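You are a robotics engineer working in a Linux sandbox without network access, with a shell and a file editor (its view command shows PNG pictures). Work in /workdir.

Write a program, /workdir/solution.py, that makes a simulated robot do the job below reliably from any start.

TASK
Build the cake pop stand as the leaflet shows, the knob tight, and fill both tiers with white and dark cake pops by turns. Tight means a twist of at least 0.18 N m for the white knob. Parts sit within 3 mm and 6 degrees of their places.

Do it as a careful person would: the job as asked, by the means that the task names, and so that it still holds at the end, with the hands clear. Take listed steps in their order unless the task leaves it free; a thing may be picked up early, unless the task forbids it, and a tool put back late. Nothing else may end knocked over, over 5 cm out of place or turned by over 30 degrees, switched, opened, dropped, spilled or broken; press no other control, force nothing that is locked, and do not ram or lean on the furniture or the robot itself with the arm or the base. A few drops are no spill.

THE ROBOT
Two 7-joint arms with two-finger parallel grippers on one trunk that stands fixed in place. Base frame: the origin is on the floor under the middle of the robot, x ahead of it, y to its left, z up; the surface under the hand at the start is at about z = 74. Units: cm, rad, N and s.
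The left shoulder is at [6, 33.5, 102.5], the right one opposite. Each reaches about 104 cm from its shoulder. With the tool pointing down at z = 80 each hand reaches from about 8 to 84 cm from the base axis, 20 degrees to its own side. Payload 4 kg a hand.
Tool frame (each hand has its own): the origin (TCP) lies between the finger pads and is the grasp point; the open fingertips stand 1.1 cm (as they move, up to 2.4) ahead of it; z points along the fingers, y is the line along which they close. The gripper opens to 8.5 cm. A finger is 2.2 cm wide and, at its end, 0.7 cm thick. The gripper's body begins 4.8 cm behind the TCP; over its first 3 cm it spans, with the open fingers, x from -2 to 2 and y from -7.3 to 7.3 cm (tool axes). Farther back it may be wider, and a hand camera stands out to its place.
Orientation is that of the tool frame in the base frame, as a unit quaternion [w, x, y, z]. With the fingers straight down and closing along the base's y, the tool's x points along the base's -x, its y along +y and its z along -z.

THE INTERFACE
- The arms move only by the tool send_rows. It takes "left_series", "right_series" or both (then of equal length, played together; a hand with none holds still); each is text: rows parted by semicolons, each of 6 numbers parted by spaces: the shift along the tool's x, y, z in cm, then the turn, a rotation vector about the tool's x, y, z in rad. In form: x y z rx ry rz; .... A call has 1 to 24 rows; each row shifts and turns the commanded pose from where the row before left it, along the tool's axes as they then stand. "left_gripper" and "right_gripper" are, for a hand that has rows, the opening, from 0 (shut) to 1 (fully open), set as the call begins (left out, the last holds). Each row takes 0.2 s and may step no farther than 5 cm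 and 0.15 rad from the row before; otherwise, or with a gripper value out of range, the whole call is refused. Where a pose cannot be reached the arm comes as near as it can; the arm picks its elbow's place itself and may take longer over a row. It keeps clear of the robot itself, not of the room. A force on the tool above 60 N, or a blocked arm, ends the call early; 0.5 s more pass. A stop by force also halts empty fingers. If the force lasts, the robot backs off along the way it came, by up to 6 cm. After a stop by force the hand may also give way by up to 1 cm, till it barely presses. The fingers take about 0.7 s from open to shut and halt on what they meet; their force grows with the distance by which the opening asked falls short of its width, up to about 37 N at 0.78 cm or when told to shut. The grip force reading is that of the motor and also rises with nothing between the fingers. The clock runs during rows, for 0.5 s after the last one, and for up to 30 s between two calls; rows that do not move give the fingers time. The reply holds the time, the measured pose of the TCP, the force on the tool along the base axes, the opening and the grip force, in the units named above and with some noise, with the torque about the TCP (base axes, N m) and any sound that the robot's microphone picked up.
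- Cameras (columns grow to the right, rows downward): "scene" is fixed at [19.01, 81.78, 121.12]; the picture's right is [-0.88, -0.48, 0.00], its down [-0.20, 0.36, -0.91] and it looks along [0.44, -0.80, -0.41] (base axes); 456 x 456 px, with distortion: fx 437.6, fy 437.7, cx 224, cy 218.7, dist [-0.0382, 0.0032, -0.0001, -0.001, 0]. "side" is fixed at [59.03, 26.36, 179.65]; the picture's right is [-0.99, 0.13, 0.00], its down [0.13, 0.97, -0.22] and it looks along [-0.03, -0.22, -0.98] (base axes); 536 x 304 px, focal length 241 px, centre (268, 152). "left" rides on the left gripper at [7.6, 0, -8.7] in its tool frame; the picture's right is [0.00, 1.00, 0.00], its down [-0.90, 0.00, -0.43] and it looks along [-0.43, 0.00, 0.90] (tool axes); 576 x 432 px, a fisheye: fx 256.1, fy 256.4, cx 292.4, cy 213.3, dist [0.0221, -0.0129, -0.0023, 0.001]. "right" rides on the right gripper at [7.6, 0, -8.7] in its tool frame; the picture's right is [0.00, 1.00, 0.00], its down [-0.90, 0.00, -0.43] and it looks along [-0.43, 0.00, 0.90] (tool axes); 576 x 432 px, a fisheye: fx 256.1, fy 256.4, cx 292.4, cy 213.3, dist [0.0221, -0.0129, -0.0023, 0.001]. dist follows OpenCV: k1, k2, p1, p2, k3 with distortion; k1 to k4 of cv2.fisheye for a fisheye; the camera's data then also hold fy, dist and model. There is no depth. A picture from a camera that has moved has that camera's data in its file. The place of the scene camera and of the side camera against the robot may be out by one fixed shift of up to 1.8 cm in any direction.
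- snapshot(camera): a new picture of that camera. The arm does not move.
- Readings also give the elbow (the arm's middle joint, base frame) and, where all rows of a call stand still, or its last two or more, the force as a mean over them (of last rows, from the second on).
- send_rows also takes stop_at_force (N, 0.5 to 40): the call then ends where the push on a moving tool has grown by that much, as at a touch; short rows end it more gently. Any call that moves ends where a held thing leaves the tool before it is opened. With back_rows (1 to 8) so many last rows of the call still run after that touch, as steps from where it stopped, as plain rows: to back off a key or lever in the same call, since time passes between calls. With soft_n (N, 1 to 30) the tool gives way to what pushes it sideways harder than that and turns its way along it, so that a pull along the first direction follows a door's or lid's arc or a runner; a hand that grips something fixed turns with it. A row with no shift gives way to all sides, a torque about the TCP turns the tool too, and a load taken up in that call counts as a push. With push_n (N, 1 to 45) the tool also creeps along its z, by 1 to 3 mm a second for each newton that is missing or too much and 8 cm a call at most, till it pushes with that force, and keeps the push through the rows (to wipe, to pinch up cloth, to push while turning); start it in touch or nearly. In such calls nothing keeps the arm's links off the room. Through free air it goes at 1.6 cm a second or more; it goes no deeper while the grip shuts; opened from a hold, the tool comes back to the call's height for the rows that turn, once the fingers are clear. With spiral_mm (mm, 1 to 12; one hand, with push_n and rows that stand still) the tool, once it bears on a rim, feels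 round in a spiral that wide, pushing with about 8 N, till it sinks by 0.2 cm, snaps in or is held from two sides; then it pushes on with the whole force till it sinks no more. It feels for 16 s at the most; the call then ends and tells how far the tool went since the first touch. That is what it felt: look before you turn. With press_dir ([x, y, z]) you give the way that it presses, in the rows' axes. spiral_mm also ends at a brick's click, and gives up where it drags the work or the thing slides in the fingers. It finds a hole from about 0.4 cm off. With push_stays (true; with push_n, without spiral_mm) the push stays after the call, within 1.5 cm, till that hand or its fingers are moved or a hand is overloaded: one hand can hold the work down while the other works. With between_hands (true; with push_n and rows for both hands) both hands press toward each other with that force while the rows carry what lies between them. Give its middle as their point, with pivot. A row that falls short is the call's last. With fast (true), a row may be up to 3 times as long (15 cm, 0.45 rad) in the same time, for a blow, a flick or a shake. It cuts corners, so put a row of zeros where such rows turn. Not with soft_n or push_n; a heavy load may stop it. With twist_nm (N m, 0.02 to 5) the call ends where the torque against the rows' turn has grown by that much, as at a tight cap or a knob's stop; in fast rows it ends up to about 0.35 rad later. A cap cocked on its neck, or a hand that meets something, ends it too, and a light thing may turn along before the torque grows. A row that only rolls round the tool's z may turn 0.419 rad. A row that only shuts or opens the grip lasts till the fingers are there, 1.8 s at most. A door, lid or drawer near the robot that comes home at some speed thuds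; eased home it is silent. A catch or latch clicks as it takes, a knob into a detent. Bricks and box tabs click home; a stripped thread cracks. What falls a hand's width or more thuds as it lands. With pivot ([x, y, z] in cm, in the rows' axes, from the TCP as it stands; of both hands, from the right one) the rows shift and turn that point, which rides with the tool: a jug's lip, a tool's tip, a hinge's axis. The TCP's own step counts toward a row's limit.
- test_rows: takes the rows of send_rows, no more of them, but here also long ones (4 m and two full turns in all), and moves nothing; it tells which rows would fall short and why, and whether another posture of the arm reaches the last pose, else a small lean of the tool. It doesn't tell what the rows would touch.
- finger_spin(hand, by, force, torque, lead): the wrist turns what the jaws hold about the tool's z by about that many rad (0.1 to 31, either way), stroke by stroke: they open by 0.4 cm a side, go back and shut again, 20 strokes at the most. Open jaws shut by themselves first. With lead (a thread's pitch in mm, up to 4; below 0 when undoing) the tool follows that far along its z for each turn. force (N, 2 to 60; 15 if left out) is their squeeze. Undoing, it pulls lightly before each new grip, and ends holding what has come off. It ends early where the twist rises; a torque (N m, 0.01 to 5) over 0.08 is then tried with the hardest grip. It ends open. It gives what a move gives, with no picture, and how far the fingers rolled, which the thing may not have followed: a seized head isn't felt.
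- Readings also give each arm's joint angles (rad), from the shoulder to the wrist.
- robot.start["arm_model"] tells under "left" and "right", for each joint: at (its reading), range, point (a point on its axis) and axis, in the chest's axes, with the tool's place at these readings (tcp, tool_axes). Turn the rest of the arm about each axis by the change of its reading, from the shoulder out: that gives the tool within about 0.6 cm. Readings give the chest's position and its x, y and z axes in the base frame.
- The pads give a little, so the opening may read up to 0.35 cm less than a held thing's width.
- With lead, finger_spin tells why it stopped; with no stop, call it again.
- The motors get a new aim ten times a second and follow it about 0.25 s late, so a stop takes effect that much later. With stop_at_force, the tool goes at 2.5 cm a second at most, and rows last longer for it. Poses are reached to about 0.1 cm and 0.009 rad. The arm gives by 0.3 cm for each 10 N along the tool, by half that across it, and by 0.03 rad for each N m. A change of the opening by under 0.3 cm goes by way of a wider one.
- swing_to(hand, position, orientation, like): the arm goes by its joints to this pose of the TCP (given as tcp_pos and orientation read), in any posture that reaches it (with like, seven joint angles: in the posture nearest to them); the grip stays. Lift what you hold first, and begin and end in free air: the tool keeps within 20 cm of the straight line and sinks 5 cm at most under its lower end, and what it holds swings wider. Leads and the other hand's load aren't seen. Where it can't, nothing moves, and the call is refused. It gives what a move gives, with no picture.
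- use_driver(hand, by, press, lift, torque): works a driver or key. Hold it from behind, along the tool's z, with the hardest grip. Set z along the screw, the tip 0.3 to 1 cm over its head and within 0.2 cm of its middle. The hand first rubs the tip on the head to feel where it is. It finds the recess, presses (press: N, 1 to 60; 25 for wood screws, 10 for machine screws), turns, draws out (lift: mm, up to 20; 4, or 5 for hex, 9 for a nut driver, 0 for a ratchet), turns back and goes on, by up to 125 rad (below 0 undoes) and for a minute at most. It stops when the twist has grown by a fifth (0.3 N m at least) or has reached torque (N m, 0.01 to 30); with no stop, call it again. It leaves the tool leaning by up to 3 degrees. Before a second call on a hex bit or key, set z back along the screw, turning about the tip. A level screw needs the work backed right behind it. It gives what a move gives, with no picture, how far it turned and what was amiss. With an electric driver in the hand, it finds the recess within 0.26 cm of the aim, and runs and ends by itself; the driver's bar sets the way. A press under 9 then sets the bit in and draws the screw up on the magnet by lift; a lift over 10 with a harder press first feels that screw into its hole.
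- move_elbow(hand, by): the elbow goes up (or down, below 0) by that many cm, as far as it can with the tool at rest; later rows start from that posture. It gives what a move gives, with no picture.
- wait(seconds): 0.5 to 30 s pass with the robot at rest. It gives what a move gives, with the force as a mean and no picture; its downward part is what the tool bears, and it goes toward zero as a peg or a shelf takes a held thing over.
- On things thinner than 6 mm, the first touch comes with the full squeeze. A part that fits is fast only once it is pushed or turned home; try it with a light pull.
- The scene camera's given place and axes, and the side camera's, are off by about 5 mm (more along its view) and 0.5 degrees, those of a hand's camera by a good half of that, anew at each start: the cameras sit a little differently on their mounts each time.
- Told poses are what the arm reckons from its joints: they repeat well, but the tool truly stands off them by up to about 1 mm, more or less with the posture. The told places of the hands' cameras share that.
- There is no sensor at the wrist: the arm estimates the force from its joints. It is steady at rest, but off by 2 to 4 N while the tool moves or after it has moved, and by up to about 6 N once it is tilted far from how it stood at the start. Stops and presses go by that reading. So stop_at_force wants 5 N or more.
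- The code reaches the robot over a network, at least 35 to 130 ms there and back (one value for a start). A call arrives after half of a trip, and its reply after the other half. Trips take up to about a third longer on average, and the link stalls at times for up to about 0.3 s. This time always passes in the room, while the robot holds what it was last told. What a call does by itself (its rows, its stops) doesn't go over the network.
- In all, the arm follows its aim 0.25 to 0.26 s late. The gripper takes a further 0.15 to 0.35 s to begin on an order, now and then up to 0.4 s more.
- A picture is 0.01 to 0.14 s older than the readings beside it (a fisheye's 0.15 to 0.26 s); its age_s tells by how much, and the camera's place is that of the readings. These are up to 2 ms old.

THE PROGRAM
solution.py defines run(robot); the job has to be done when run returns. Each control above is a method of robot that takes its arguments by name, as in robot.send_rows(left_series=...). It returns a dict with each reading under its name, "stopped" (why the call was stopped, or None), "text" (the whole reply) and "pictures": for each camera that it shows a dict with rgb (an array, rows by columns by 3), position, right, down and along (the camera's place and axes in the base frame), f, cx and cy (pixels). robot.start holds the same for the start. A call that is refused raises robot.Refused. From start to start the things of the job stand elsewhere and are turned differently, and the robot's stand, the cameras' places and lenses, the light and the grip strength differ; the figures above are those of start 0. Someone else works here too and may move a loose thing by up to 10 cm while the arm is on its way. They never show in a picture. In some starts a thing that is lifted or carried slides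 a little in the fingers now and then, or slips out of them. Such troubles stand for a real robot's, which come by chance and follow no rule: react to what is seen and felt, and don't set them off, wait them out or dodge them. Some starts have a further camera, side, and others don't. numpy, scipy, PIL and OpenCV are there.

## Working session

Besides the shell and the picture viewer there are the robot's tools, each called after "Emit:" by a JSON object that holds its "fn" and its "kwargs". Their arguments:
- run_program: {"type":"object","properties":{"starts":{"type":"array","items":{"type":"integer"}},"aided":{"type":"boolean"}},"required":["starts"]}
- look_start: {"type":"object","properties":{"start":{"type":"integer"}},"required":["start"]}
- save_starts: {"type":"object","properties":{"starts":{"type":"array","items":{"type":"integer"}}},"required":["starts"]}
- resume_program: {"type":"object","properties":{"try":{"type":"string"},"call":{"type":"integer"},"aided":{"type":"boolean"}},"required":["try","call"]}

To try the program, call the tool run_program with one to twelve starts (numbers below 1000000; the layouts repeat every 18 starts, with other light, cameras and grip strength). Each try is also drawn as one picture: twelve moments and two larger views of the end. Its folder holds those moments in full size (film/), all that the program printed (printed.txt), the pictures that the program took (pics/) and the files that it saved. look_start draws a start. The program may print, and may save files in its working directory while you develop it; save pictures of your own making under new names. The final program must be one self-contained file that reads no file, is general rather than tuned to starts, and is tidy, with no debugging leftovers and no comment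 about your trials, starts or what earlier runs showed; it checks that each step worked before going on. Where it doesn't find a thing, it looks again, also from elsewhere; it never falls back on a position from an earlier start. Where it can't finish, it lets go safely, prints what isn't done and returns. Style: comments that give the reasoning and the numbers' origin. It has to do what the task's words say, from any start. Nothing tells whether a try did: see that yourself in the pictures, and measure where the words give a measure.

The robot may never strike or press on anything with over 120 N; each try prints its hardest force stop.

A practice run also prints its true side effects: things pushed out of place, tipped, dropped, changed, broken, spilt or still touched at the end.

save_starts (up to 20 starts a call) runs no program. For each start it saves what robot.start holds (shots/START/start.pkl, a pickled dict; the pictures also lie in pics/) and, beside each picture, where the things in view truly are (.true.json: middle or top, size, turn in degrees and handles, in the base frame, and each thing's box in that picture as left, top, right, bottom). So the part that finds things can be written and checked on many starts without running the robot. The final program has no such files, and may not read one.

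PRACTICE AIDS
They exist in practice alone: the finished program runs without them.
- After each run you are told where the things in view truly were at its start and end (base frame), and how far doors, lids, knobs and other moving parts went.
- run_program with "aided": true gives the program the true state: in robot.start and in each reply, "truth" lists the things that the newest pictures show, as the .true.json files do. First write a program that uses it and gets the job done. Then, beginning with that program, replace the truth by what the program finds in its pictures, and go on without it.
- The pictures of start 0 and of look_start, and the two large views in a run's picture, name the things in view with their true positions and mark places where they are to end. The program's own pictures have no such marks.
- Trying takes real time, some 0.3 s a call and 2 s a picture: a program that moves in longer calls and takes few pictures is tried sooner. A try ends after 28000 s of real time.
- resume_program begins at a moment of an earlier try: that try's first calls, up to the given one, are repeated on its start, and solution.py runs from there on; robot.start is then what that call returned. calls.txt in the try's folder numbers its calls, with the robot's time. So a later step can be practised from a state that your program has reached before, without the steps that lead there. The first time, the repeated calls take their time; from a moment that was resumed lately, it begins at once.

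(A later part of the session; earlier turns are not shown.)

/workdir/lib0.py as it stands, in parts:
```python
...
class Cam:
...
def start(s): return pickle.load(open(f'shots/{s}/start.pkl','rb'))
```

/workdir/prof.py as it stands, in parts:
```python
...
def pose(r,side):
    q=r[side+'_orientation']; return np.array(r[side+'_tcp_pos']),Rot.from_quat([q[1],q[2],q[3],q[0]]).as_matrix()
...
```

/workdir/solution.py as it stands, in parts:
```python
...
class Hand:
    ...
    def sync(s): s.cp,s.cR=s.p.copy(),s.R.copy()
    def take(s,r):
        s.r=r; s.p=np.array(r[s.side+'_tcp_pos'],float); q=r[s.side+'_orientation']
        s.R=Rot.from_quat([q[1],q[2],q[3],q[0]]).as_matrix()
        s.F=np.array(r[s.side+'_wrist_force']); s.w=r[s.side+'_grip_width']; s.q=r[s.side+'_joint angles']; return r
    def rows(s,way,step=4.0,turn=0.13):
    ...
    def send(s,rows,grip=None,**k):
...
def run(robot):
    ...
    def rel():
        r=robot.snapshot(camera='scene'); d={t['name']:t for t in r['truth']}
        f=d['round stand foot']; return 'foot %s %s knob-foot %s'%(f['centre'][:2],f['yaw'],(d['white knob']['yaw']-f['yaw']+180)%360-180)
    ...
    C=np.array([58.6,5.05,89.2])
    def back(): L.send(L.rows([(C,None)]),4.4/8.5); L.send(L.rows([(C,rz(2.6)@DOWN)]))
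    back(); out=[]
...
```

Emit:
{"fn": "resume_program", "kwargs": {"try": "005_start0", "call": 50, "aided": true}}

```text
start 0: the program ran to its end; ended at 365 s after 103 calls; force stops 1, the hardest at 60 N; side effects: pp foot is still touched; picture: runs/008_start0/film.png
truly, at the start (base frame, cm): round stand foot middle [58.6, 5.0, 80.7], turned -91.0 degrees; white column middle [56.4, 23.0, 76.4], turned -90.0 degrees; upper tier middle [62.4, 34.2, 76.6], turned -90.0 degrees; brass collar middle [65.6, 45.8, 74.6], turned -89.0 degrees; white cake pop middle [44.7, -20.4, 75.0], turned 180.0 degrees; dark cake pop middle [50.9, -24.6, 75.0], turned -15.0 degrees; white cake pop middle [55.3, -19.5, 80.0], turned -90.0 degrees; dark cake pop middle [62.4, -9.0, 80.0], turned -90.0 degrees; white cake pop middle [62.4, -15.9, 80.0], turned -90.0 degrees; dark cake pop middle [62.3, -30.0, 80.0], turned -90.0 degrees; white cake pop middle [62.4, -23.1, 80.0], turned -90.0 degrees; dark cake pop middle [69.3, -19.4, 80.0], turned -90.0 degrees; white cake pop middle [83.1, -18.4, 75.0], turned -18.0 degrees; dark cake pop middle [69.3, -12.4, 80.0], turned -90.0 degrees; white knob middle [68.4, 23.0, 75.9], turned -90.0 degrees; drying block middle [62.4, -19.5, 75.8], turned -90.0 degrees
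truly, at the end (base frame, cm): round stand foot middle [57.5, 2.5, 80.7], turned -106.0 degrees; white column middle [57.5, 2.5, 78.8], turned -104.0 degrees; upper tier middle [57.5, 2.5, 83.0], turned -103.0 degrees; brass collar middle [57.6, 2.5, 85.8], turned -103.0 degrees; white cake pop middle [44.7, -20.4, 75.0], turned 180.0 degrees; dark cake pop middle [50.9, -24.6, 75.0], turned -15.0 degrees; white cake pop middle [55.3, -19.5, 80.0], turned -90.0 degrees; dark cake pop middle [62.4, -9.0, 80.0], turned -90.0 degrees; white cake pop middle [62.4, -15.9, 80.0], turned -90.0 degrees; dark cake pop middle [62.3, -30.0, 80.0], turned -90.0 degrees; white cake pop middle [62.4, -23.1, 80.0], turned -90.0 degrees; dark cake pop middle [69.3, -19.4, 80.0], turned -90.0 degrees; white cake pop middle [83.1, -18.4, 75.0], turned -18.0 degrees; dark cake pop middle [69.3, -12.4, 80.0], turned -90.0 degrees; white knob middle [57.5, 2.5, 87.9], turned -84.0 degrees; drying block middle [62.4, -19.5, 75.8], turned -90.0 degrees
1 cm and 0.052 rad)']
0.25 turned 3.71 -0.09 [0.07, 0.15, -0.02] foot [58.6, 5.4] -91.0 knob-foot 27.0
   TEXT ['left hand out of reach, approached as far as the arm can: row 1 (row 1: joint 7 at its end (1 is at the shoulder); short by 0.1 cm and 0.052 rad)']
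0.3 turned 3.71 -0.02 [0.12, -0.06, -0.04] foot [58.6, 5.4] -91.0 knob-foot 27.0
   TEXT ['left hand out of reach, approached as far as the arm can: row 1 (row 1: joint 7 at its end (1 is at the shoulder); short by 0.1 cm and 0.052 rad)']
0.4 turned 3.70 -0.06 [-0.02, -0.2, -0.04] foot [58.6, 5.4] -91.0 knob-foot 27.0
0.5 turned 3.71 -0.06 [0.08, -0.3, -0.1] foot [58.6, 5.4] -91.0 knob-foot 27.0
0.3 ['stopped: the force on the tool passed its limit at 60 N (the readings are from after the stop); the commanded pose is now the measured one', 'fingers rolled: 0.0', 'strokes: 0'] foot [58.9, 3.3] -104.0 knob-foot 26.0
0.5 ['fingers rolled: 0.0', 'strokes: 0', 'stopped: the jaws are shut, and hold nothing'] foot [58.9, 3.3] -104.0 knob-foot 26.0
   TEXT ['stops so far: 1, the hardest at 60 N']
   TEXT ['stops so far: 1, the hardest at 60 N']
   TEXT ['stops so far: 1, the hardest at 60 N']
   TEXT ['stops so far: 1, the hardest at 60 N']
STOPPED stopped in row 4 (left hand): the held thing left the tool; the commanded pose is now the 
undo 0.15 turned -0.10 [0.03, 0.08, -0.17] foot [57.3, 2.9] -105.0 knob-foot 23.0
   TEXT ['stops so far: 1, the hardest at 60 N']
   TEXT ['stops so far: 1, the hardest at 60 N']
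   TEXT ['stops so far: 1, the hardest at 60 N']
   TEXT ['stops so far: 1, the hardest at 60 N']
undo 0.2 turned -0.20 [0.25, -0.04, -0.11] foot [57.3, 2.9] -105.0 knob-foot 25.0
   TEXT ['stops so far: 1, the hardest at 60 N']
   TEXT ['stops so far: 1, the hardest at 60 N']
   TEXT ['stops so far: 1, the hardest at 60 N']
   TEXT ['stops so far: 1, the hardest at 60 N']
undo 0.25 turned -0.40 [0.01, -0.1, -0.07] foot [57.3, 2.9] -105.0 knob-foot 25.0
   TEXT ['stops so far: 1, the hardest at 60 N']
   TEXT ['stops so far: 1, the hardest at 60 N']
   TEXT ['stops so far: 1, the hardest at 60 N']
   TEXT ['stops so far: 1, the hardest at 60 N']
undo 0.3 turned -0.60 [-0.05, -0.24, 0.0] foot [57.5, 2.7] -105.0 knob-foot 20.0
   TEXT ['stops so far: 1, the hardest at 60 N']
   TEXT ['stops so far: 1, the hardest at 60 N']
   TEXT ['stops so far: 1, the hardest at 60 N']
   TEXT ['stops so far: 1, the hardest at 60 N']
undo 0.4 turned -0.80 [-0.06, 0.01, -0.09] foot [57.5, 2.5] -106.0 knob-foot 22.0
```

```bash
cd /workdir; cat runs/008_start0/printed.txt | cut -c1-260
```

```text
go r [40 -8 88] err [0.02 0.08 0.03] [0.003 0.005 0.   ] F [-2.   0.2  1.4] w 0.0 29.3 t 238.8
go r [50.39  4.84 81.27] err [-0.06  0.06  0.03] [-0.001  0.    -0.004] F [-2.  -0.7  1. ] w 0.0 30.3 t 240.4
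STOPPED stopped in row 9 (right hand): the force on the tool changed by as much as was asked; the 
go r [50.39  4.84 78.27] err [-0.04  0.07  1.  ] [ 0.002 -0.001 -0.002] F [-2.8 -1.   1. ] w 0.0 27.0 t 242.9
baseline [-0.19, -0.15, -0.17, -0.12, -0.07, -0.01, 0.0, -0.11, -0.11, -0.13, -0.1, -0.09, -0.05, -0.04, -0.08, -0.04]
   TEXT ['left hand out of reach, approached as far as the arm can: row 1 (row 1: joint 7 at its end (1 is at the shoulder); short by 0.1 cm and 0.07 rad)']
   TEXT ['left hand out of reach, approached as far as the arm can: row 1 (row 1: joint 7 at its end (1 is at the shoulder); short by 0.1 cm and 0.07 rad)']
   TEXT ['left hand out of reach, approached as far as the arm can: row 1 (row 1: joint 7 at its end (1 is at the shoulder); short by 0.1 cm and 0.07 rad)']
   TEXT ['left hand out of reach, approached as far as the arm can: row 1 (row 1: joint 7 at its end (1 is at the shoulder); short by 0.1 cm and 0.07 rad)']
   TEXT ['left hand out of reach, approached as far as the arm can: row 1 (row 1: joint 7 at its end (1 is at the shoulder); short by 0.1 cm and 0.07 rad)']
   TEXT ['left hand out of reach, approached as far as the arm can: row 1 (row 1: joint 7 at its end (1 is at the shoulder); short by 0.1 cm and 0.07 rad)']
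   TEXT ['left hand out of reach, approached as far as the arm can: row 1 (row 1: joint 7 at its end (1 is at the shoulder); short by 0.1 cm and 0.07 rad)']
loaded   [-0.12, -0.13, 0.01, -0.01, -0.08, -0.15, -0.2, -0.08, -0.09, -0.12, -0.1, -0.11, -0.11, -0.1, -0.13, -0.16] foot [58.6, 5.4] -91.0 knob-foot 27.0
   TEXT ['left hand out of reach, approached as far as the arm can: row 1 (row 1: joint 7 at its end (1 is at the shoulder); short by 0.6 cm and 0.052 rad)']
0.15 turned 3.71 -0.14 [-0.03, -0.07, -0.16] foot [58.6, 5.4] -91.0 knob-foot 27.0
   TEXT ['left hand out of reach, approached as far as the arm can: row 1 (row 1: joint 7 at its end (1 is at the shoulder); short by 0.1 cm and 0.052 rad)']
0.2 turned 3.71 -0.09 [0.09, -0.07, -0.08] foot [58.6, 5.4] -91.0 knob-foot 27.0
   TEXT ['left hand out of reach, approached as far as the arm can: row 1 (row 1: joint 7 at its end (1 is at the shoulder); short by 0.1 cm and 0.052 rad)']
0.25 turned 3.71 -0.09 [0.07, 0.15, -0.02] foot [58.6, 5.4] -91.0 knob-foot 27.0
   TEXT ['left hand out of reach, approached as far as the arm can: row 1 (row 1: joint 7 at its end (1 is at the shoulder); short by 0.1 cm and 0.052 rad)']
0.3 turned 3.71 -0.02 [0.12, -0.06, -0.04] foot [58.6, 5.4] -91.0 knob-foot 27.0
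   TEXT ['left hand out of reach, approached as far as the arm can: row 1 (row 1: joint 7 at its end (1 is at the shoulder); short by 0.1 cm and 0.052 rad)']
0.4 turned 3.70 -0.06 [-0.02, -0.2, -0.04] foot [58.6, 5.4] -91.0 knob-foot 27.0
0.5 turned 3.71 -0.06 [0.08, -0.3, -0.1] foot [58.6, 5.4] -91.0 knob-foot 27.0
0.3 ['stopped: the force on the tool passed its limit at 60 N (the readings are from after the stop); the commanded pose is now the measured one', 'fingers rolled: 0.0', 'strokes: 0'] foot [58.9, 3.3] -104.0 knob-foot 26.0
0.5 ['fingers rolled: 0.0', 'strokes: 0', 'stopped: the jaws are shut, and hold nothing'] foot [58.9, 3.3] -104.0 knob-foot 26.0
   TEXT ['stops so far: 1, the hardest at 60 N']
   TEXT ['stops so far: 1, the hardest at 60 N']
   TEXT ['stops so far: 1, the hardest at 60 N']
   TEXT ['stops so far: 1, the hardest at 60 N']
STOPPED stopped in row 4 (left hand): the held thing left the tool; the commanded pose is now the 
undo 0.15 turned -0.10 [0.03, 0.08, -0.17] foot [57.3, 2.9] -105.0 knob-foot 23.0
   TEXT ['stops so far: 1, the hardest at 60 N']
   TEXT ['stops so far: 1, the hardest at 60 N']
   TEXT ['stops so far: 1, the hardest at 60 N']
   TEXT ['stops so far: 1, the hardest at 60 N']
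undo 0.2 turned -0.20 [0.25, -0.04, -0.11] foot [57.3, 2.9] -105.0 knob-foot 25.0
   TEXT ['stops so far: 1, the hardest at 60 N']
   TEXT ['stops so far: 1, the hardest at 60 N']
   TEXT ['stops so far: 1, the hardest at 60 N']
   TEXT ['stops so far: 1, the hardest at 60 N']
undo 0.25 turned -0.40 [0.01, -0.1, -0.07] foot [57.3, 2.9] -105.0 knob-foot 25.0
   TEXT ['stops so far: 1, the hardest at 60 N']
   TEXT ['stops so far: 1, the hardest at 60 N']
   TEXT ['stops so far: 1, the hardest at 60 N']
   TEXT ['stops so far: 1, the hardest at 60 N']
undo 0.3 turned -0.60 [-0.05, -0.24, 0.0] foot [57.5, 2.7] -105.0 knob-foot 20.0
   TEXT ['stops so far: 1, the hardest at 60 N']
   TEXT ['stops so far: 1, the hardest at 60 N']
   TEXT ['stops so far: 1, the hardest at 60 N']
   TEXT ['stops so far: 1, the hardest at 60 N']
undo 0.4 turned -0.80 [-0.06, 0.01, -0.09] foot [57.5, 2.5] -106.0 knob-foot 22.0
```

```bash
cd /workdir; python3 - <<'E'
s=open('solution.py').read()
a=s.index("    def back():")
s=s[:a]+'''    def jo(): return L.q[6]
    def roll(a):
        n=int(abs(a)/0.3)+1; L.send([np.array([0,0,0,0,0,a/n])]*n); L.sync()
    def back(j=-1.0):
        L.sync(); L.send(L.rows([(C,None)]),4.4/8.5); roll(j-jo())
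    back(); out=[]
    for i in range(16):
        r=L.send([np.array([0,0,0,0,0,0.075])]*2); out.append(r['left_moment'][2])
    print('baseline',out,jo())
    back(); out=[]
    for i in range(16):
        r=L.send([np.array([0,0,0,0,0,0.075])]*2); out.append(r['left_moment'][2])
    print('baseline',out,jo())
    back(); L.send([np.zeros(6)],0); out=[]
    for i in range(16):
        r=L.send([np.array([0,0,0,0,0,0.075])]*2); out.append(r['left_moment'][2])
    print('loaded  ',out,rel())
    for tw in (0.15,0.2,0.25,0.3,0.4,0.5):
        back(); L.send([np.zeros(6)],0); m0=L.r['left_moment'][2]
        r=L.send([np.array([0,0,0,0,0,0.05])]*20,twist_nm=tw); print(tw,'turned %.2f'%(jo()+1),m0,r['left_moment'],rel())
    back(0)
    for tq in (0.3,0.5):
        r=L.take(robot.finger_spin(hand='left',by=3,force=60,torque=tq,lead=1.25)); print(tq,r['text'].split('\\n')[-3:],rel(),L.p)
    for tw in (0.15,0.2,0.25,0.3,0.4):
        back(0); L.send([np.zeros(6)],0)
        r=L.send([np.array([0,0,0,0,0,-0.03])]*5,twist_nm=tw); print('undo',tw,'turned %.2f'%jo(),r['left_moment'],rel())
'''
open('solution.py','w').write(s)
E
```

```text
(no output)
```

Emit:
{"fn": "resume_program", "kwargs": {"try": "005_start0", "call": 50, "aided": true}}

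```text
start 0: the program ran to its end; ended at 423 s after 121 calls; force stops 0; side effects: pp foot is still touched; picture: runs/009_start0/film.png
truly, at the start (base frame, cm): round stand foot middle [58.6, 5.0, 80.7], turned -91.0 degrees; white column middle [56.4, 23.0, 76.4], turned -90.0 degrees; upper tier middle [62.4, 34.2, 76.6], turned -90.0 degrees; brass collar middle [65.6, 45.8, 74.6], turned -89.0 degrees; white cake pop middle [44.7, -20.4, 75.0], turned 180.0 degrees; dark cake pop middle [50.9, -24.6, 75.0], turned -15.0 degrees; white cake pop middle [55.3, -19.5, 80.0], turned -90.0 degrees; dark cake pop middle [62.4, -9.0, 80.0], turned -90.0 degrees; white cake pop middle [62.4, -15.9, 80.0], turned -90.0 degrees; dark cake pop middle [62.3, -30.0, 80.0], turned -90.0 degrees; white cake pop middle [62.4, -23.1, 80.0], turned -90.0 degrees; dark cake pop middle [69.3, -19.4, 80.0], turned -90.0 degrees; white cake pop middle [83.1, -18.4, 75.0], turned -18.0 degrees; dark cake pop middle [69.3, -12.4, 80.0], turned -90.0 degrees; white knob middle [68.4, 23.0, 75.9], turned -90.0 degrees; drying block middle [62.4, -19.5, 75.8], turned -90.0 degrees
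truly, at the end (base frame, cm): round stand foot middle [60.6, 1.4, 80.7], turned -115.0 degrees; white column middle [60.6, 1.4, 78.8], turned -114.0 degrees; upper tier middle [60.6, 1.4, 83.0], turned -114.0 degrees; brass collar middle [60.6, 1.4, 85.8], turned -114.0 degrees; white cake pop middle [44.7, -20.4, 75.0], turned 180.0 degrees; dark cake pop middle [50.9, -24.6, 75.0], turned -15.0 degrees; white cake pop middle [55.4, -20.5, 80.0], turned -87.0 degrees; dark cake pop middle [62.0, -9.8, 80.0], turned -90.0 degrees; white cake pop middle [62.2, -16.8, 80.0], turned -89.0 degrees; dark cake pop middle [62.5, -30.8, 80.0], turned -89.0 degrees; white cake pop middle [62.4, -23.8, 80.0], turned -89.0 degrees; dark cake pop middle [69.2, -20.1, 80.0], turned -89.0 degrees; white cake pop middle [83.1, -18.4, 75.0], turned -18.0 degrees; dark cake pop middle [69.1, -13.2, 80.0], turned -89.0 degrees; white knob middle [60.6, 1.4, 87.9], turned -136.0 degrees; drying block middle [62.3, -20.2, 75.8], turned -89.0 degrees
go r [40 -8 88] err [0.02 0.08 0.03] [0.003 0.005 0.   ] F [-2.   0.2  1.4] w 0.0 29.3 t 238.8
go r [50.39  4.84 81.27] err [-0.06  0.06  0.03] [-0.001  0.    -0.004] F [-2.  -0.7  1. ] w 0.0 30.3 t 240.4
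STOPPED stopped in row 9 (right hand): the force on the tool changed by as much as was asked; the 
go r [50.39  4.84 78.27] err [-0.04  0.07  1.  ] [ 0.002 -0.001 -0.002] F [-2.8 -1.   1. ] w 0.0 27.0 t 242.9
baseline [-0.01, -0.15, -0.14, -0.13, -0.12, 0.0, -0.07, -0.03, -0.13, -0.1, -0.19, -0.1, -0.15, -0.06, -0.05, -0.08] 1.833
baseline [-0.1, -0.19, -0.1, -0.16, -0.21, -0.19, -0.12, -0.15, -0.13, -0.2, -0.21, -0.15, -0.09, -0.13, -0.13, -0.05] 1.571
loaded   [-0.1, 0.0, -0.03, -0.04, -0.1, -0.13, -0.07, 0.01, -0.05, 0.03, 0.0, 0.0, 0.12, 0.36, 0.3, 0.18] foot [58.7, 5.0] -93.0 knob-foot -21.0
STOPPED stopped in row 3 (left hand): the torque grew by the amount asked; the commanded pose is n
0.15 turned 0.25 -0.08 [-0.06, -0.19, -0.24] foot [58.7, 5.0] -93.0 knob-foot -21.0
STOPPED stopped in row 3 (left hand): the torque grew by the amount asked; the commanded pose is n
0.2 turned 0.07 -0.29 [0.17, 0.25, -0.42] foot [58.7, 5.0] -93.0 knob-foot -21.0
STOPPED stopped in row 2 (left hand): the torque grew by the amount asked; the commanded pose is n
0.25 turned 0.02 0.06 [-0.05, 0.12, -0.39] foot [58.7, 5.0] -93.0 knob-foot -20.0
STOPPED stopped in row 3 (left hand): the torque grew by the amount asked; the commanded pose is n
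0.3 turned 0.05 -0.19 [-0.17, -0.31, -0.14] foot [58.7, 5.0] -93.0 knob-foot -20.0
0.4 turned 0.93 -0.11 [0.03, 0.02, 0.01] foot [58.6, 4.9] -94.0 knob-foot -22.0
0.5 turned 0.99 0.02 [0.41, 0.04, -0.08] foot [58.5, 4.9] -94.0 knob-foot -23.0
0.3 ['fingers rolled: 0.017', 'strokes: 2', 'stopped: the twist at the wrist rose to the torque asked for'] foot [58.6, 5.0] -94.0 knob-foot -21.0 [58.08  4.93 89.18]
0.5 ['fingers rolled: 2.129', 'strokes: 3', 'stopped: it turns too hard, or the strokes slip, at about 0.13 N m'] foot [59.2, 2.8] -109.0 knob-foot -21.0 [57.72  5.16 89.38]
undo 0.15 turned -0.02 [0.15, 0.06, -0.05] foot [60.6, 4.5] -96.0 knob-foot -21.0
undo 0.2 turned -0.15 [-0.04, -0.16, -0.21] foot [61.1, 4.7] -95.0 knob-foot -21.0
undo 0.25 turned -0.15 [-0.15, 0.23, -0.09] foot [61.2, 4.2] -98.0 knob-foot -21.0
undo 0.3 turned -0.14 [-0.08, -0.08, -0.09] foot [60.7, 2.8] -107.0 knob-foot -21.0
undo 0.4 turned -0.15 [0.09, 0.02, -0.12] foot [60.6, 1.4] -115.0 knob-foot -21.0
```

```bash
cd /workdir
python3 - <<'E'
from lib0 import *
from PIL import Image
W=Image.new('RGB',(6*300,2*300))
for j,side in enumerate(['left','right']):
  for s in range(0,36,3):
    d=start(s); c=Cam(d['pictures'][side]); q=d[side+'_orientation']; R=Rot.from_quat([q[1],q[2],q[3],q[0]]).as_matrix()
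    if s<18: W.paste(Image.fromarray(c.rgb[235:335,135:235]).resize((300,300),Image.BICUBIC),(s//3*300,j*300))
    print(side,s,((c.pos-d[side+'_tcp_pos'])@R).round(2),np.degrees(Rot.from_matrix(R.T@c.R@np.array([[0,1,0],[-.9026,0,-.4305],[-.4305,0,.9026]])).as_rotvec()).round(2))
W.save('v/a.png')
E
```

```text
left 0 [ 7.66 -0.14 -8.65] [-0.04  0.11  0.01]
left 3 [ 7.72  0.02 -8.67] [-0.01 -0.   -0.04]
left 6 [ 7.64  0.08 -8.69] [-0.07  0.02 -0.02]
left 9 [ 7.52 -0.04 -8.67] [-0.04 -0.01 -0.07]
left 12 [ 7.53 -0.08 -8.67] [-0.01  0.01  0.  ]
left 15 [ 7.55  0.07 -8.7 ] [-0.02  0.04  0.07]
left 18 [ 7.73  0.07 -8.69] [ 0.01  0.06 -0.07]
left 21 [ 7.74  0.02 -8.67] [ 0.06 -0.08  0.01]
left 24 [ 7.61  0.09 -8.65] [-0.09 -0.05  0.03]
left 27 [ 7.53 -0.03 -8.65] [-0.01  0.05  0.01]
left 30 [ 7.75  0.02 -8.63] [ 0.02 -0.07 -0.02]
left 33 [ 7.59 -0.02 -8.66] [ 0.05 -0.08 -0.03]
right 0 [ 7.86 -0.01 -8.79] [-0.08  0.17  0.05]
right 3 [ 7.62  0.15 -8.73] [-0.01  0.08 -0.08]
right 6 [ 7.51 -0.07 -8.75] [-0.1   0.06 -0.01]
right 9 [ 7.68 -0.19 -8.77] [-0.04 -0.01  0.03]
right 12 [ 7.75 -0.15 -8.78] [-0.04  0.05  0.1 ]
right 15 [ 7.53 -0.16 -8.76] [-0.    0.1  -0.02]
right 18 [ 7.51  0.2  -8.77] [ 0.02  0.02 -0.06]
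right 21 [ 7.61  0.2  -8.74] [ 0.09 -0.05  0.03]
right 24 [ 7.44 -0.03 -8.78] [-0.   -0.01  0.09]
right 27 [ 7.68 -0.19 -8.73] [-0.02 -0.01  0.08]
right 30 [ 7.66  0.14 -8.74] [-0.03  0.   -0.03]
right 33 [ 7.66 -0.17 -8.74] [ 0.02 -0.06 -0.03]
```

View /workdir/v/a.png

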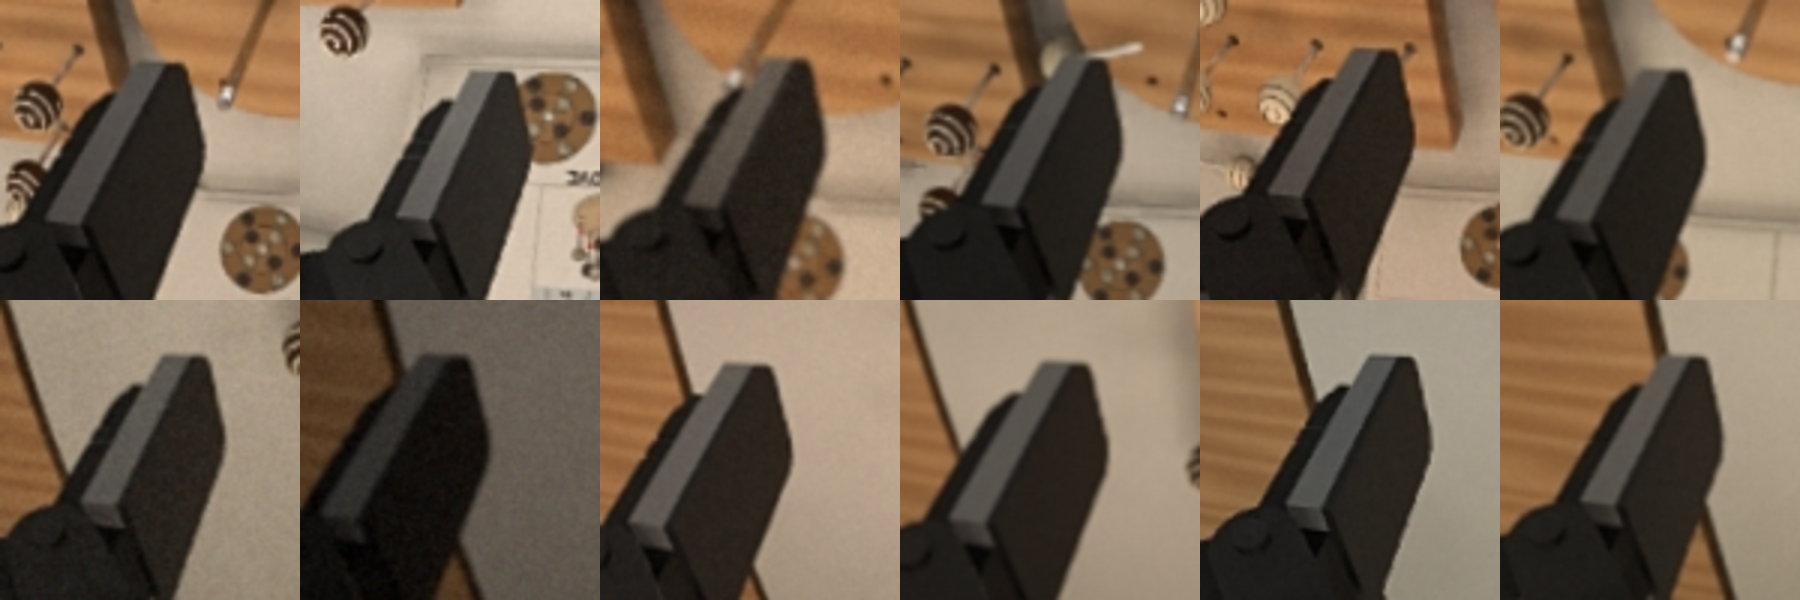

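```bash
cd /workdir; df -h . | tail -1; mkdir -p src; cat > src/a_base.py <<'E'
import itertools

import cv2
import numpy as np
from scipy import ndimage
from scipy.optimize import least_squares
from scipy.spatial.transform import Rotation

UP = np.array([0.0, 0.0, 1.0])
DOWN = np.diag([-1.0, 1.0, -1.0])       # tool axes with the fingers straight down
TAU = 2 * np.pi


def unit(v):
    v = np.asarray(v, float)
    return v / (np.linalg.norm(v, axis=-1, keepdims=True) + 1e-12)


def norm(v):
    return np.linalg.norm(v, axis=-1)


def turn(vector):
    return Rotation.from_rotvec(vector).as_matrix()


def turn_vector(matrix):
    return Rotation.from_matrix(matrix).as_rotvec()


def wrap(angle, period=TAU):
    return (angle + period / 2) % period - period / 2


def heading(angle):
    angle = np.asarray(angle, float)
    return np.stack([np.cos(angle), np.sin(angle), np.zeros_like(angle)], -1)


def bearing(v):
    v = np.asarray(v, float)
    return np.arctan2(v[..., 1], v[..., 0])


def angle_between(a, b):
    return np.arccos(np.clip(np.sum(unit(a) * unit(b), -1), -1, 1))


def shortest_turn(a, b):
    """The smallest rotation that takes direction a to direction b."""
    return turn(unit(np.cross(a, b)) * angle_between(a, b))


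def across(axis):
    """Two unit vectors square to the axis and to each other."""
    first = unit(np.cross(axis, [0.0, 1.0, 0.0] if abs(axis[1]) < 0.9 else [1.0, 0.0, 0.0]))
    return first, np.cross(axis, first)


def at_height(p, z):
    return np.array([p[0], p[1], z], float)
E
cat > src/dev_rec.py <<'E'


class Recorder:
    """Development only: logs every call and reply (without the pixels)."""
    def __init__(self, robot):
        self._robot = robot
        self.start = robot.start
        self.Refused = robot.Refused
        self.log = [('start', {}, self._slim(robot.start))]

    @staticmethod
    def _slim(r):
        out = dict(r)
        out['pictures'] = {c: {k: v for k, v in p.items() if k != 'rgb'} for c, p in r['pictures'].items()}
        return out

    def __getattr__(self, name):
        def call(**kw):
            try:
                r = getattr(self._robot, name)(**kw)
            except self.Refused as e:
                self.log.append((name, kw, str(e)))
                raise
            self.log.append((name, kw, self._slim(r)))
            return r
        return call


_run = run


def run(robot):
    import pickle
    rec = Recorder(robot)
    try:
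        _run(rec)
    finally:
        pickle.dump(rec.log, open('log.pkl', 'wb'))
E
cat src/a_base.py > solution.py; cat >> solution.py <<'E'
def axes(pose):
    return turn([pose[4], -pose[3], 0]) @ turn([0, 0, pose[5]]) @ DOWN
class Arm:
    def __init__(s,robot,side):
        s.robot=robot; s.side=side; s.pose=np.zeros(6); s.take(robot.start)
    def take(s,r):
        w,x,y,z=r[s.side+'_orientation']; R=Rotation.from_quat([x,y,z,w]).as_matrix(); s.R=R
        sw=shortest_turn(-UP,R[:,2]); v=turn_vector(sw); tw=bearing(-(sw.T@R)[:,0])
        s.pose=np.r_[r[s.side+'_tcp_pos'],-v[1],v[0],s.pose[5]+wrap(tw-s.pose[5])]; s.q=r[s.side+'_joint angles']; s.r=r
    def rows(s,a,b):
        n=int(max(norm(b[:3]-a[:3])/4.5,(norm(b[3:5]-a[3:5])+abs(b[5]-a[5]))/0.14))+1
        P=[a+(b-a)*i/n for i in range(n+1)]; R=[axes(p) for p in P]
        return [np.r_[R[i].T@(P[i+1][:3]-P[i][:3]),turn_vector(R[i].T@R[i+1])] for i in range(n)],P[1:]
    def go(s,goal,grip=None):
        goal=np.array(goal,float); rows,P=s.rows(s.pose,goal); rows.append(np.zeros(6)); P.append(goal)
        for i in range(0,len(rows),24):
            a={s.side+'_series':';'.join(' '.join('%.5f'%v for v in r) for r in rows[i:i+24])}
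            if grip is not None: a[s.side+'_gripper']=grip/8.5
            r=s.robot.send_rows(**a); s.pose=P[min(i+23,len(P)-1)].copy(); s.take(r)
        e=s.pose-goal
        if abs(e[:3]).max()>0.3 or abs(e[3:]).max()>0.03: print(s.side,goal.round(2),'err',e.round(2),s.q,r['text'][-200:])
    def look(s): s.robot.snapshot(camera=s.side)
def run(robot):
    L,R=Arm(robot,'left'),Arm(robot,'right')
    foot=[t for t in robot.start['truth'] if 'foot' in t['name']][0]['centre']
    R.go([42,-40,102,0,0,0])
    for A,sg in ((L,1),(R,-1)):
        for y in (38,12): A.go([50,sg*y,100,0,0,0]); A.look()
        if sg==1:
            x,y=foot[:2]
            for tw in (0,np.pi/2,np.pi): A.go([x-3,y+2,95,0,0,tw]); A.look()
        for x,y in ((71,12),(71,38),(47,38),(47,12)): A.go([x,sg*y,97,0.445,0,sg*np.pi]); A.look()
        A.go([47,sg*25,97,0.445,0,sg*np.pi],grip=3.0); A.look()
        A.go([38,sg*42,102,0,0,sg*np.pi],grip=8.5)
    r=robot.test_rows(right_series='0 0 5 0 0 0; 30 0 0 0 0 0; 30 0 0 0 0 0; -60 0 0 0 0 0'); print(r)
    r=robot.test_rows(right_series='0 0 5 0 0 0; 0 0 0 0 0 6'); print(r)
    r=robot.test_rows(right_series='0 0 5 0 0 0; 10 0 0 0 0 1'); print(r)
E
cat src/dev_rec.py >> solution.py
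```

```text
/dev/vda        252G  1.6G   80G   2% /
```

Emit:
{"fn": "run_program", "kwargs": {"starts": [0,3], "aided": true}}

```text
start 0: the program ran to its end; ended at 49 s after 41 calls; force stops 0; side effects: none; picture: runs/010_start0/film.png
truly, at the start (base frame, cm): round stand foot middle [58.6, 5.0, 80.7], turned -91.0 degrees; white column middle [56.4, 23.0, 76.4], turned -90.0 degrees; upper tier middle [62.4, 34.2, 76.6], turned -90.0 degrees; brass collar middle [65.6, 45.8, 74.6], turned -89.0 degrees; white cake pop middle [44.7, -20.4, 75.0], turned 180.0 degrees; dark cake pop middle [50.9, -24.6, 75.0], turned -15.0 degrees; white cake pop middle [55.3, -19.5, 80.0], turned -90.0 degrees; dark cake pop middle [62.4, -9.0, 80.0], turned -90.0 degrees; white cake pop middle [62.4, -15.9, 80.0], turned -90.0 degrees; dark cake pop middle [62.3, -30.0, 80.0], turned -90.0 degrees; white cake pop middle [62.4, -23.1, 80.0], turned -90.0 degrees; dark cake pop middle [69.3, -19.4, 80.0], turned -90.0 degrees; white cake pop middle [83.1, -18.4, 75.0], turned -18.0 degrees; dark cake pop middle [69.3, -12.4, 80.0], turned -90.0 degrees; white knob middle [68.4, 23.0, 75.9], turned -90.0 degrees; drying block middle [62.4, -19.5, 75.8], turned -90.0 degrees
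truly, at the end (base frame, cm): round stand foot middle [58.6, 5.0, 80.7], turned -91.0 degrees; white column middle [56.4, 23.0, 76.4], turned -90.0 degrees; upper tier middle [62.4, 34.2, 76.6], turned -90.0 degrees; brass collar middle [65.6, 45.8, 74.6], turned -89.0 degrees; white cake pop middle [44.7, -20.4, 75.0], turned 180.0 degrees; dark cake pop middle [50.9, -24.6, 75.0], turned -15.0 degrees; white cake pop middle [55.3, -19.5, 80.0], turned -90.0 degrees; dark cake pop middle [62.4, -9.0, 80.0], turned -90.0 degrees; white cake pop middle [62.4, -15.9, 80.0], turned -90.0 degrees; dark cake pop middle [62.3, -30.0, 80.0], turned -90.0 degrees; white cake pop middle [62.4, -23.1, 80.0], turned -90.0 degrees; dark cake pop middle [69.3, -19.4, 80.0], turned -90.0 degrees; white cake pop middle [83.1, -18.4, 75.0], turned -18.0 degrees; dark cake pop middle [69.3, -12.4, 80.0], turned -90.0 degrees; white knob middle [68.4, 23.0, 75.9], turned -90.0 degrees; stand parts tray middle [62.4, 30.0, 74.5], turned -90.0 degrees
0.0, 'tilt': 0, 'foot_top_z': [74.4, 77.4]}, {'name': 'stand parts tray', 'centre': [62.4, 30.0, 74.5], 'size': [23.0, 20.0, 1.1], 'yaw': -90.0, 'tilt': 0, 'foot_top_z': [74.0, 75.1]}], 'pictures': {}}
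{'stopped': None, 'text': 'every row is in reach', 'every row is in reach': '', 'truth': [{'name': 'round stand foot', 'centre': [58.6, 5.0, 80.7], 'size': [19.0, 18.7, 13.5], 'yaw': -91.0, 'tilt': 0, 'foot_top_z': [74.0, 87.5]}, {'name': 'white column', 'centre': [56.4, 23.0, 76.4], 'size': [3.0, 2.9, 4.0], 'yaw': -90.0, 'tilt': 0, 'foot_top_z': [74.4, 78.4]}, {'name': 'upper tier', 'centre': [62.4, 34.2, 76.6], 'size': [10.4, 10.4, 4.4], 'yaw': -90.0, 'tilt': 0, 'foot_top_z': [74.4, 78.8]}, {'name': 'brass collar', 'centre': [65.6, 45.8, 74.6], 'size': [2.2, 2.1, 1.2], 'yaw': -89.0, 'tilt': 0, 'foot_top_z': [74.0, 75.2]}, {'name': 'white cake pop', 'centre': [44.7, -20.4, 75.0], 'size': [3.2, 3.2, 11.0], 'yaw': 180.0, 'tilt': 82, 'foot_top_z': [72.4, 77.6]}, {'name': 'dark cake pop', 'centre': [50.9, -24.6, 75.0], 'size': [3.2, 3.2, 11.0], 'yaw': -15.0, 'tilt': 82, 'foot_top_z': [72.4, 77.6]}, {'name': 'white cake pop', 'centre': [55.3, -19.5, 80.0], 'size': [3.2, 3.2, 11.0], 'yaw': -90.0, 'tilt': 1, 'foot_top_z': [74.5, 85.5]}, {'name': 'dark cake pop', 'centre': [62.4, -9.0, 80.0], 'size': [3.2, 3.2, 11.0], 'yaw': -90.0, 'tilt': 0, 'foot_top_z': [74.5, 85.5]}, {'name': 'white cake pop', 'centre': [62.4, -15.9, 80.0], 'size': [3.2, 3.2, 11.0], 'yaw': -90.0, 'tilt': 1, 'foot_top_z': [74.5, 85.5]}, {'name': 'dark cake pop', 'centre': [62.3, -30.0, 80.0], 'size': [3.2, 3.2, 11.0], 'yaw': -90.0, 'tilt': 1, 'foot_top_z': [74.5, 85.5]}, {'name': 'white cake pop', 'centre': [62.4, -23.1, 80.0], 'size': [3.2, 3.2, 11.0], 'yaw': -90.0, 'tilt': 1, 'foot_top_z': [74.5, 85.5]}, {'name': 'dark cake pop', 'centre': [69.3, -19.4, 80.0], 'size': [3.2, 3.2, 11.0], 'yaw': -90.0, 'tilt': 1, 'foot_top_z': [74.5, 85.5]}, {'name': 'white cake pop', 'centre': [83.1, -18.4, 75.0], 'size': [3.2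, 3.2, 11.0], 'yaw': -18.0, 'tilt': 82, 'foot_top_z': [72.4, 77.6]}, {'name': 'dark cake pop', 'centre': [69.3, -12.4, 80.0], 'size': [3.2, 3.2, 11.0], 'yaw': -90.0, 'tilt': 1, 'foot_top_z': [74.5, 85.5]}, {'name': 'white knob', 'centre': [68.4, 23.0, 75.9], 'size': [2.9, 2.9, 3.0], 'yaw': -90.0, 'tilt': 0, 'foot_top_z': [74.4, 77.4]}, {'name': 'stand parts tray', 'centre': [62.4, 30.0, 74.5], 'size': [23.0, 20.0, 1.1], 'yaw': -90.0, 'tilt': 0, 'foot_top_z': [74.0, 75.1]}], 'pictures': {}}

start 3: the program ran to its end; ended at 38 s after 41 calls; force stops 0; side effects: none; picture: runs/010_start3/film.png
truly, at the start (base frame, cm): round stand foot middle [58.8, -5.8, 80.7], turned -92.0 degrees; white column middle [49.8, 11.1, 76.0], turned -118.0 degrees; upper tier middle [59.7, 23.0, 76.6], turned 118.0 degrees; brass collar middle [70.4, 29.7, 75.0], turned -130.0 degrees; white cake pop middle [48.6, -23.4, 75.0], turned 153.0 degrees; dark cake pop middle [40.3, -32.2, 75.0], turned 10.0 degrees; white cake pop middle [46.9, -31.1, 75.0], turned -72.0 degrees; dark cake pop middle [62.4, -19.0, 80.0], turned -90.0 degrees; white cake pop middle [62.5, -25.9, 80.0], turned -90.0 degrees; dark cake pop middle [62.3, -40.0, 80.0], turned -90.0 degrees; white cake pop middle [62.4, -33.1, 80.0], turned -90.0 degrees; dark cake pop middle [69.3, -29.4, 80.0], turned -90.0 degrees; white cake pop middle [69.4, -36.5, 80.0], turned -90.0 degrees; dark cake pop middle [69.3, -22.4, 80.0], turned -90.0 degrees; white knob middle [68.4, 13.0, 75.9], turned -90.0 degrees; drying block middle [62.4, -29.5, 75.8], turned -90.0 degrees
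truly, at the end (base frame, cm): round stand foot middle [58.8, -5.8, 80.7], turned -92.0 degrees; white column middle [49.8, 11.1, 76.0], turned -118.0 degrees; upper tier middle [59.7, 23.0, 76.6], turned 118.0 degrees; brass collar middle [70.4, 29.7, 75.0], turned -130.0 degrees; white cake pop middle [48.6, -23.4, 75.0], turned 153.0 degrees; dark cake pop middle [40.3, -32.2, 75.0], turned 10.0 degrees; white cake pop middle [46.9, -31.1, 75.0], turned -72.0 degrees; dark cake pop middle [62.4, -19.0, 80.0], turned -90.0 degrees; white cake pop middle [62.5, -25.9, 80.0], turned -90.0 degrees; dark cake pop middle [62.3, -40.0, 80.0], turned -90.0 degrees; white cake pop middle [62.4, -33.1, 80.0], turned -90.0 degrees; dark cake pop middle [69.3, -29.4, 80.0], turned -90.0 degrees; white cake pop middle [69.4, -36.5, 80.0], turned -90.0 degrees; dark cake pop middle [69.3, -22.4, 80.0], turned -90.0 degrees; white knob middle [68.4, 13.0, 75.9], turned -90.0 degrees; drying block middle [62.4, -29.5, 75.8], turned -90.0 degrees
d (1 is at the shoulder); short by 9.5 cm and 0.96 rad; another posture of the arm reaches the last pose)', 'right hand would fall short': 'row 2 (row 2: joint 6, 7 at its end (1 is at the shoulder); short by 9.5 cm and 0.96 rad; another posture of the arm reaches the last pose)', 'truth': [{'name': 'round stand foot', 'centre': [58.8, -5.8, 80.7], 'size': [19.0, 18.7, 13.5], 'yaw': -92.0, 'tilt': 0, 'foot_top_z': [74.0, 87.5]}, {'name': 'white column', 'centre': [49.8, 11.1, 76.0], 'size': [3.0, 2.9, 4.0], 'yaw': -118.0, 'tilt': 0, 'foot_top_z': [74.0, 78.0]}, {'name': 'upper tier', 'centre': [59.7, 23.0, 76.6], 'size': [10.4, 10.4, 4.4], 'yaw': 118.0, 'tilt': 0, 'foot_top_z': [74.4, 78.8]}, {'name': 'brass collar', 'centre': [70.4, 29.7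, 75.0], 'size': [2.2, 2.1, 1.2], 'yaw': -130.0, 'tilt': 0, 'foot_top_z': [74.4, 75.6]}, {'name': 'white cake pop', 'centre': [48.6, -23.4, 75.0], 'size': [3.2, 3.2, 11.0], 'yaw': 153.0, 'tilt': 82, 'foot_top_z': [72.4, 77.6]}, {'name': 'dark cake pop', 'centre': [40.3, -32.2, 75.0], 'size': [3.2, 3.2, 11.0], 'yaw': 10.0, 'tilt': 82, 'foot_top_z': [72.4, 77.6]}, {'name': 'white cake pop', 'centre': [46.9, -31.1, 75.0], 'size': [3.2, 3.2, 11.0], 'yaw': -72.0, 'tilt': 82, 'foot_top_z': [72.4, 77.6]}, {'name': 'dark cake pop', 'centre': [62.4, -19.0, 80.0], 'size': [3.2, 3.2, 11.0], 'yaw': -90.0, 'tilt': 0, 'foot_top_z': [74.5, 85.5]}, {'name': 'white cake pop', 'centre': [62.5, -25.9, 80.0], 'size': [3.2, 3.2, 11.0], 'yaw': -90.0, 'tilt': 1, 'foot_top_z': [74.5, 85.5]}, {'name': 'dark cake pop', 'centre': [62.3, -40.0, 80.0], 'size': [3.2, 3.2, 11.0], 'yaw': -90.0, 'tilt': 1, 'foot_top_z': [74.5, 85.5]}, {'name': 'white cake pop', 'centre': [62.4, -33.1, 80.0], 'size': [3.2, 3.2, 11.0], 'yaw': -90.0, 'tilt': 1, 'foot_top_z': [74.5, 85.5]}, {'name': 'dark cake pop', 'centre': [69.3, -29.4, 80.0], 'size': [3.2, 3.2, 11.0], 'yaw': -90.0, 'tilt': 1, 'foot_top_z': [74.5, 85.5]}, {'name': 'white cake pop', 'centre': [69.4, -36.5, 80.0], 'size': [3.2, 3.2, 11.0], 'yaw': -90.0, 'tilt': 0, 'foot_top_z': [74.5, 85.5]}, {'name': 'dark cake pop', 'centre': [69.3, -22.4, 80.0], 'size': [3.2, 3.2, 11.0], 'yaw': -90.0, 'tilt': 1, 'foot_top_z': [74.5, 85.5]}, {'name': 'white knob', 'centre': [68.4, 13.0, 75.9], 'size': [2.9, 2.9, 3.0], 'yaw': -90.0, 'tilt': 0, 'foot_top_z': [74.4, 77.4]}, {'name': 'drying block', 'centre': [62.4, -29.5, 75.8], 'size': [24.4, 18.0, 3.6], 'yaw': -90.0, 'tilt': 0, 'foot_top_z': [74.0, 77.6]}], 'pictures': {}}
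```

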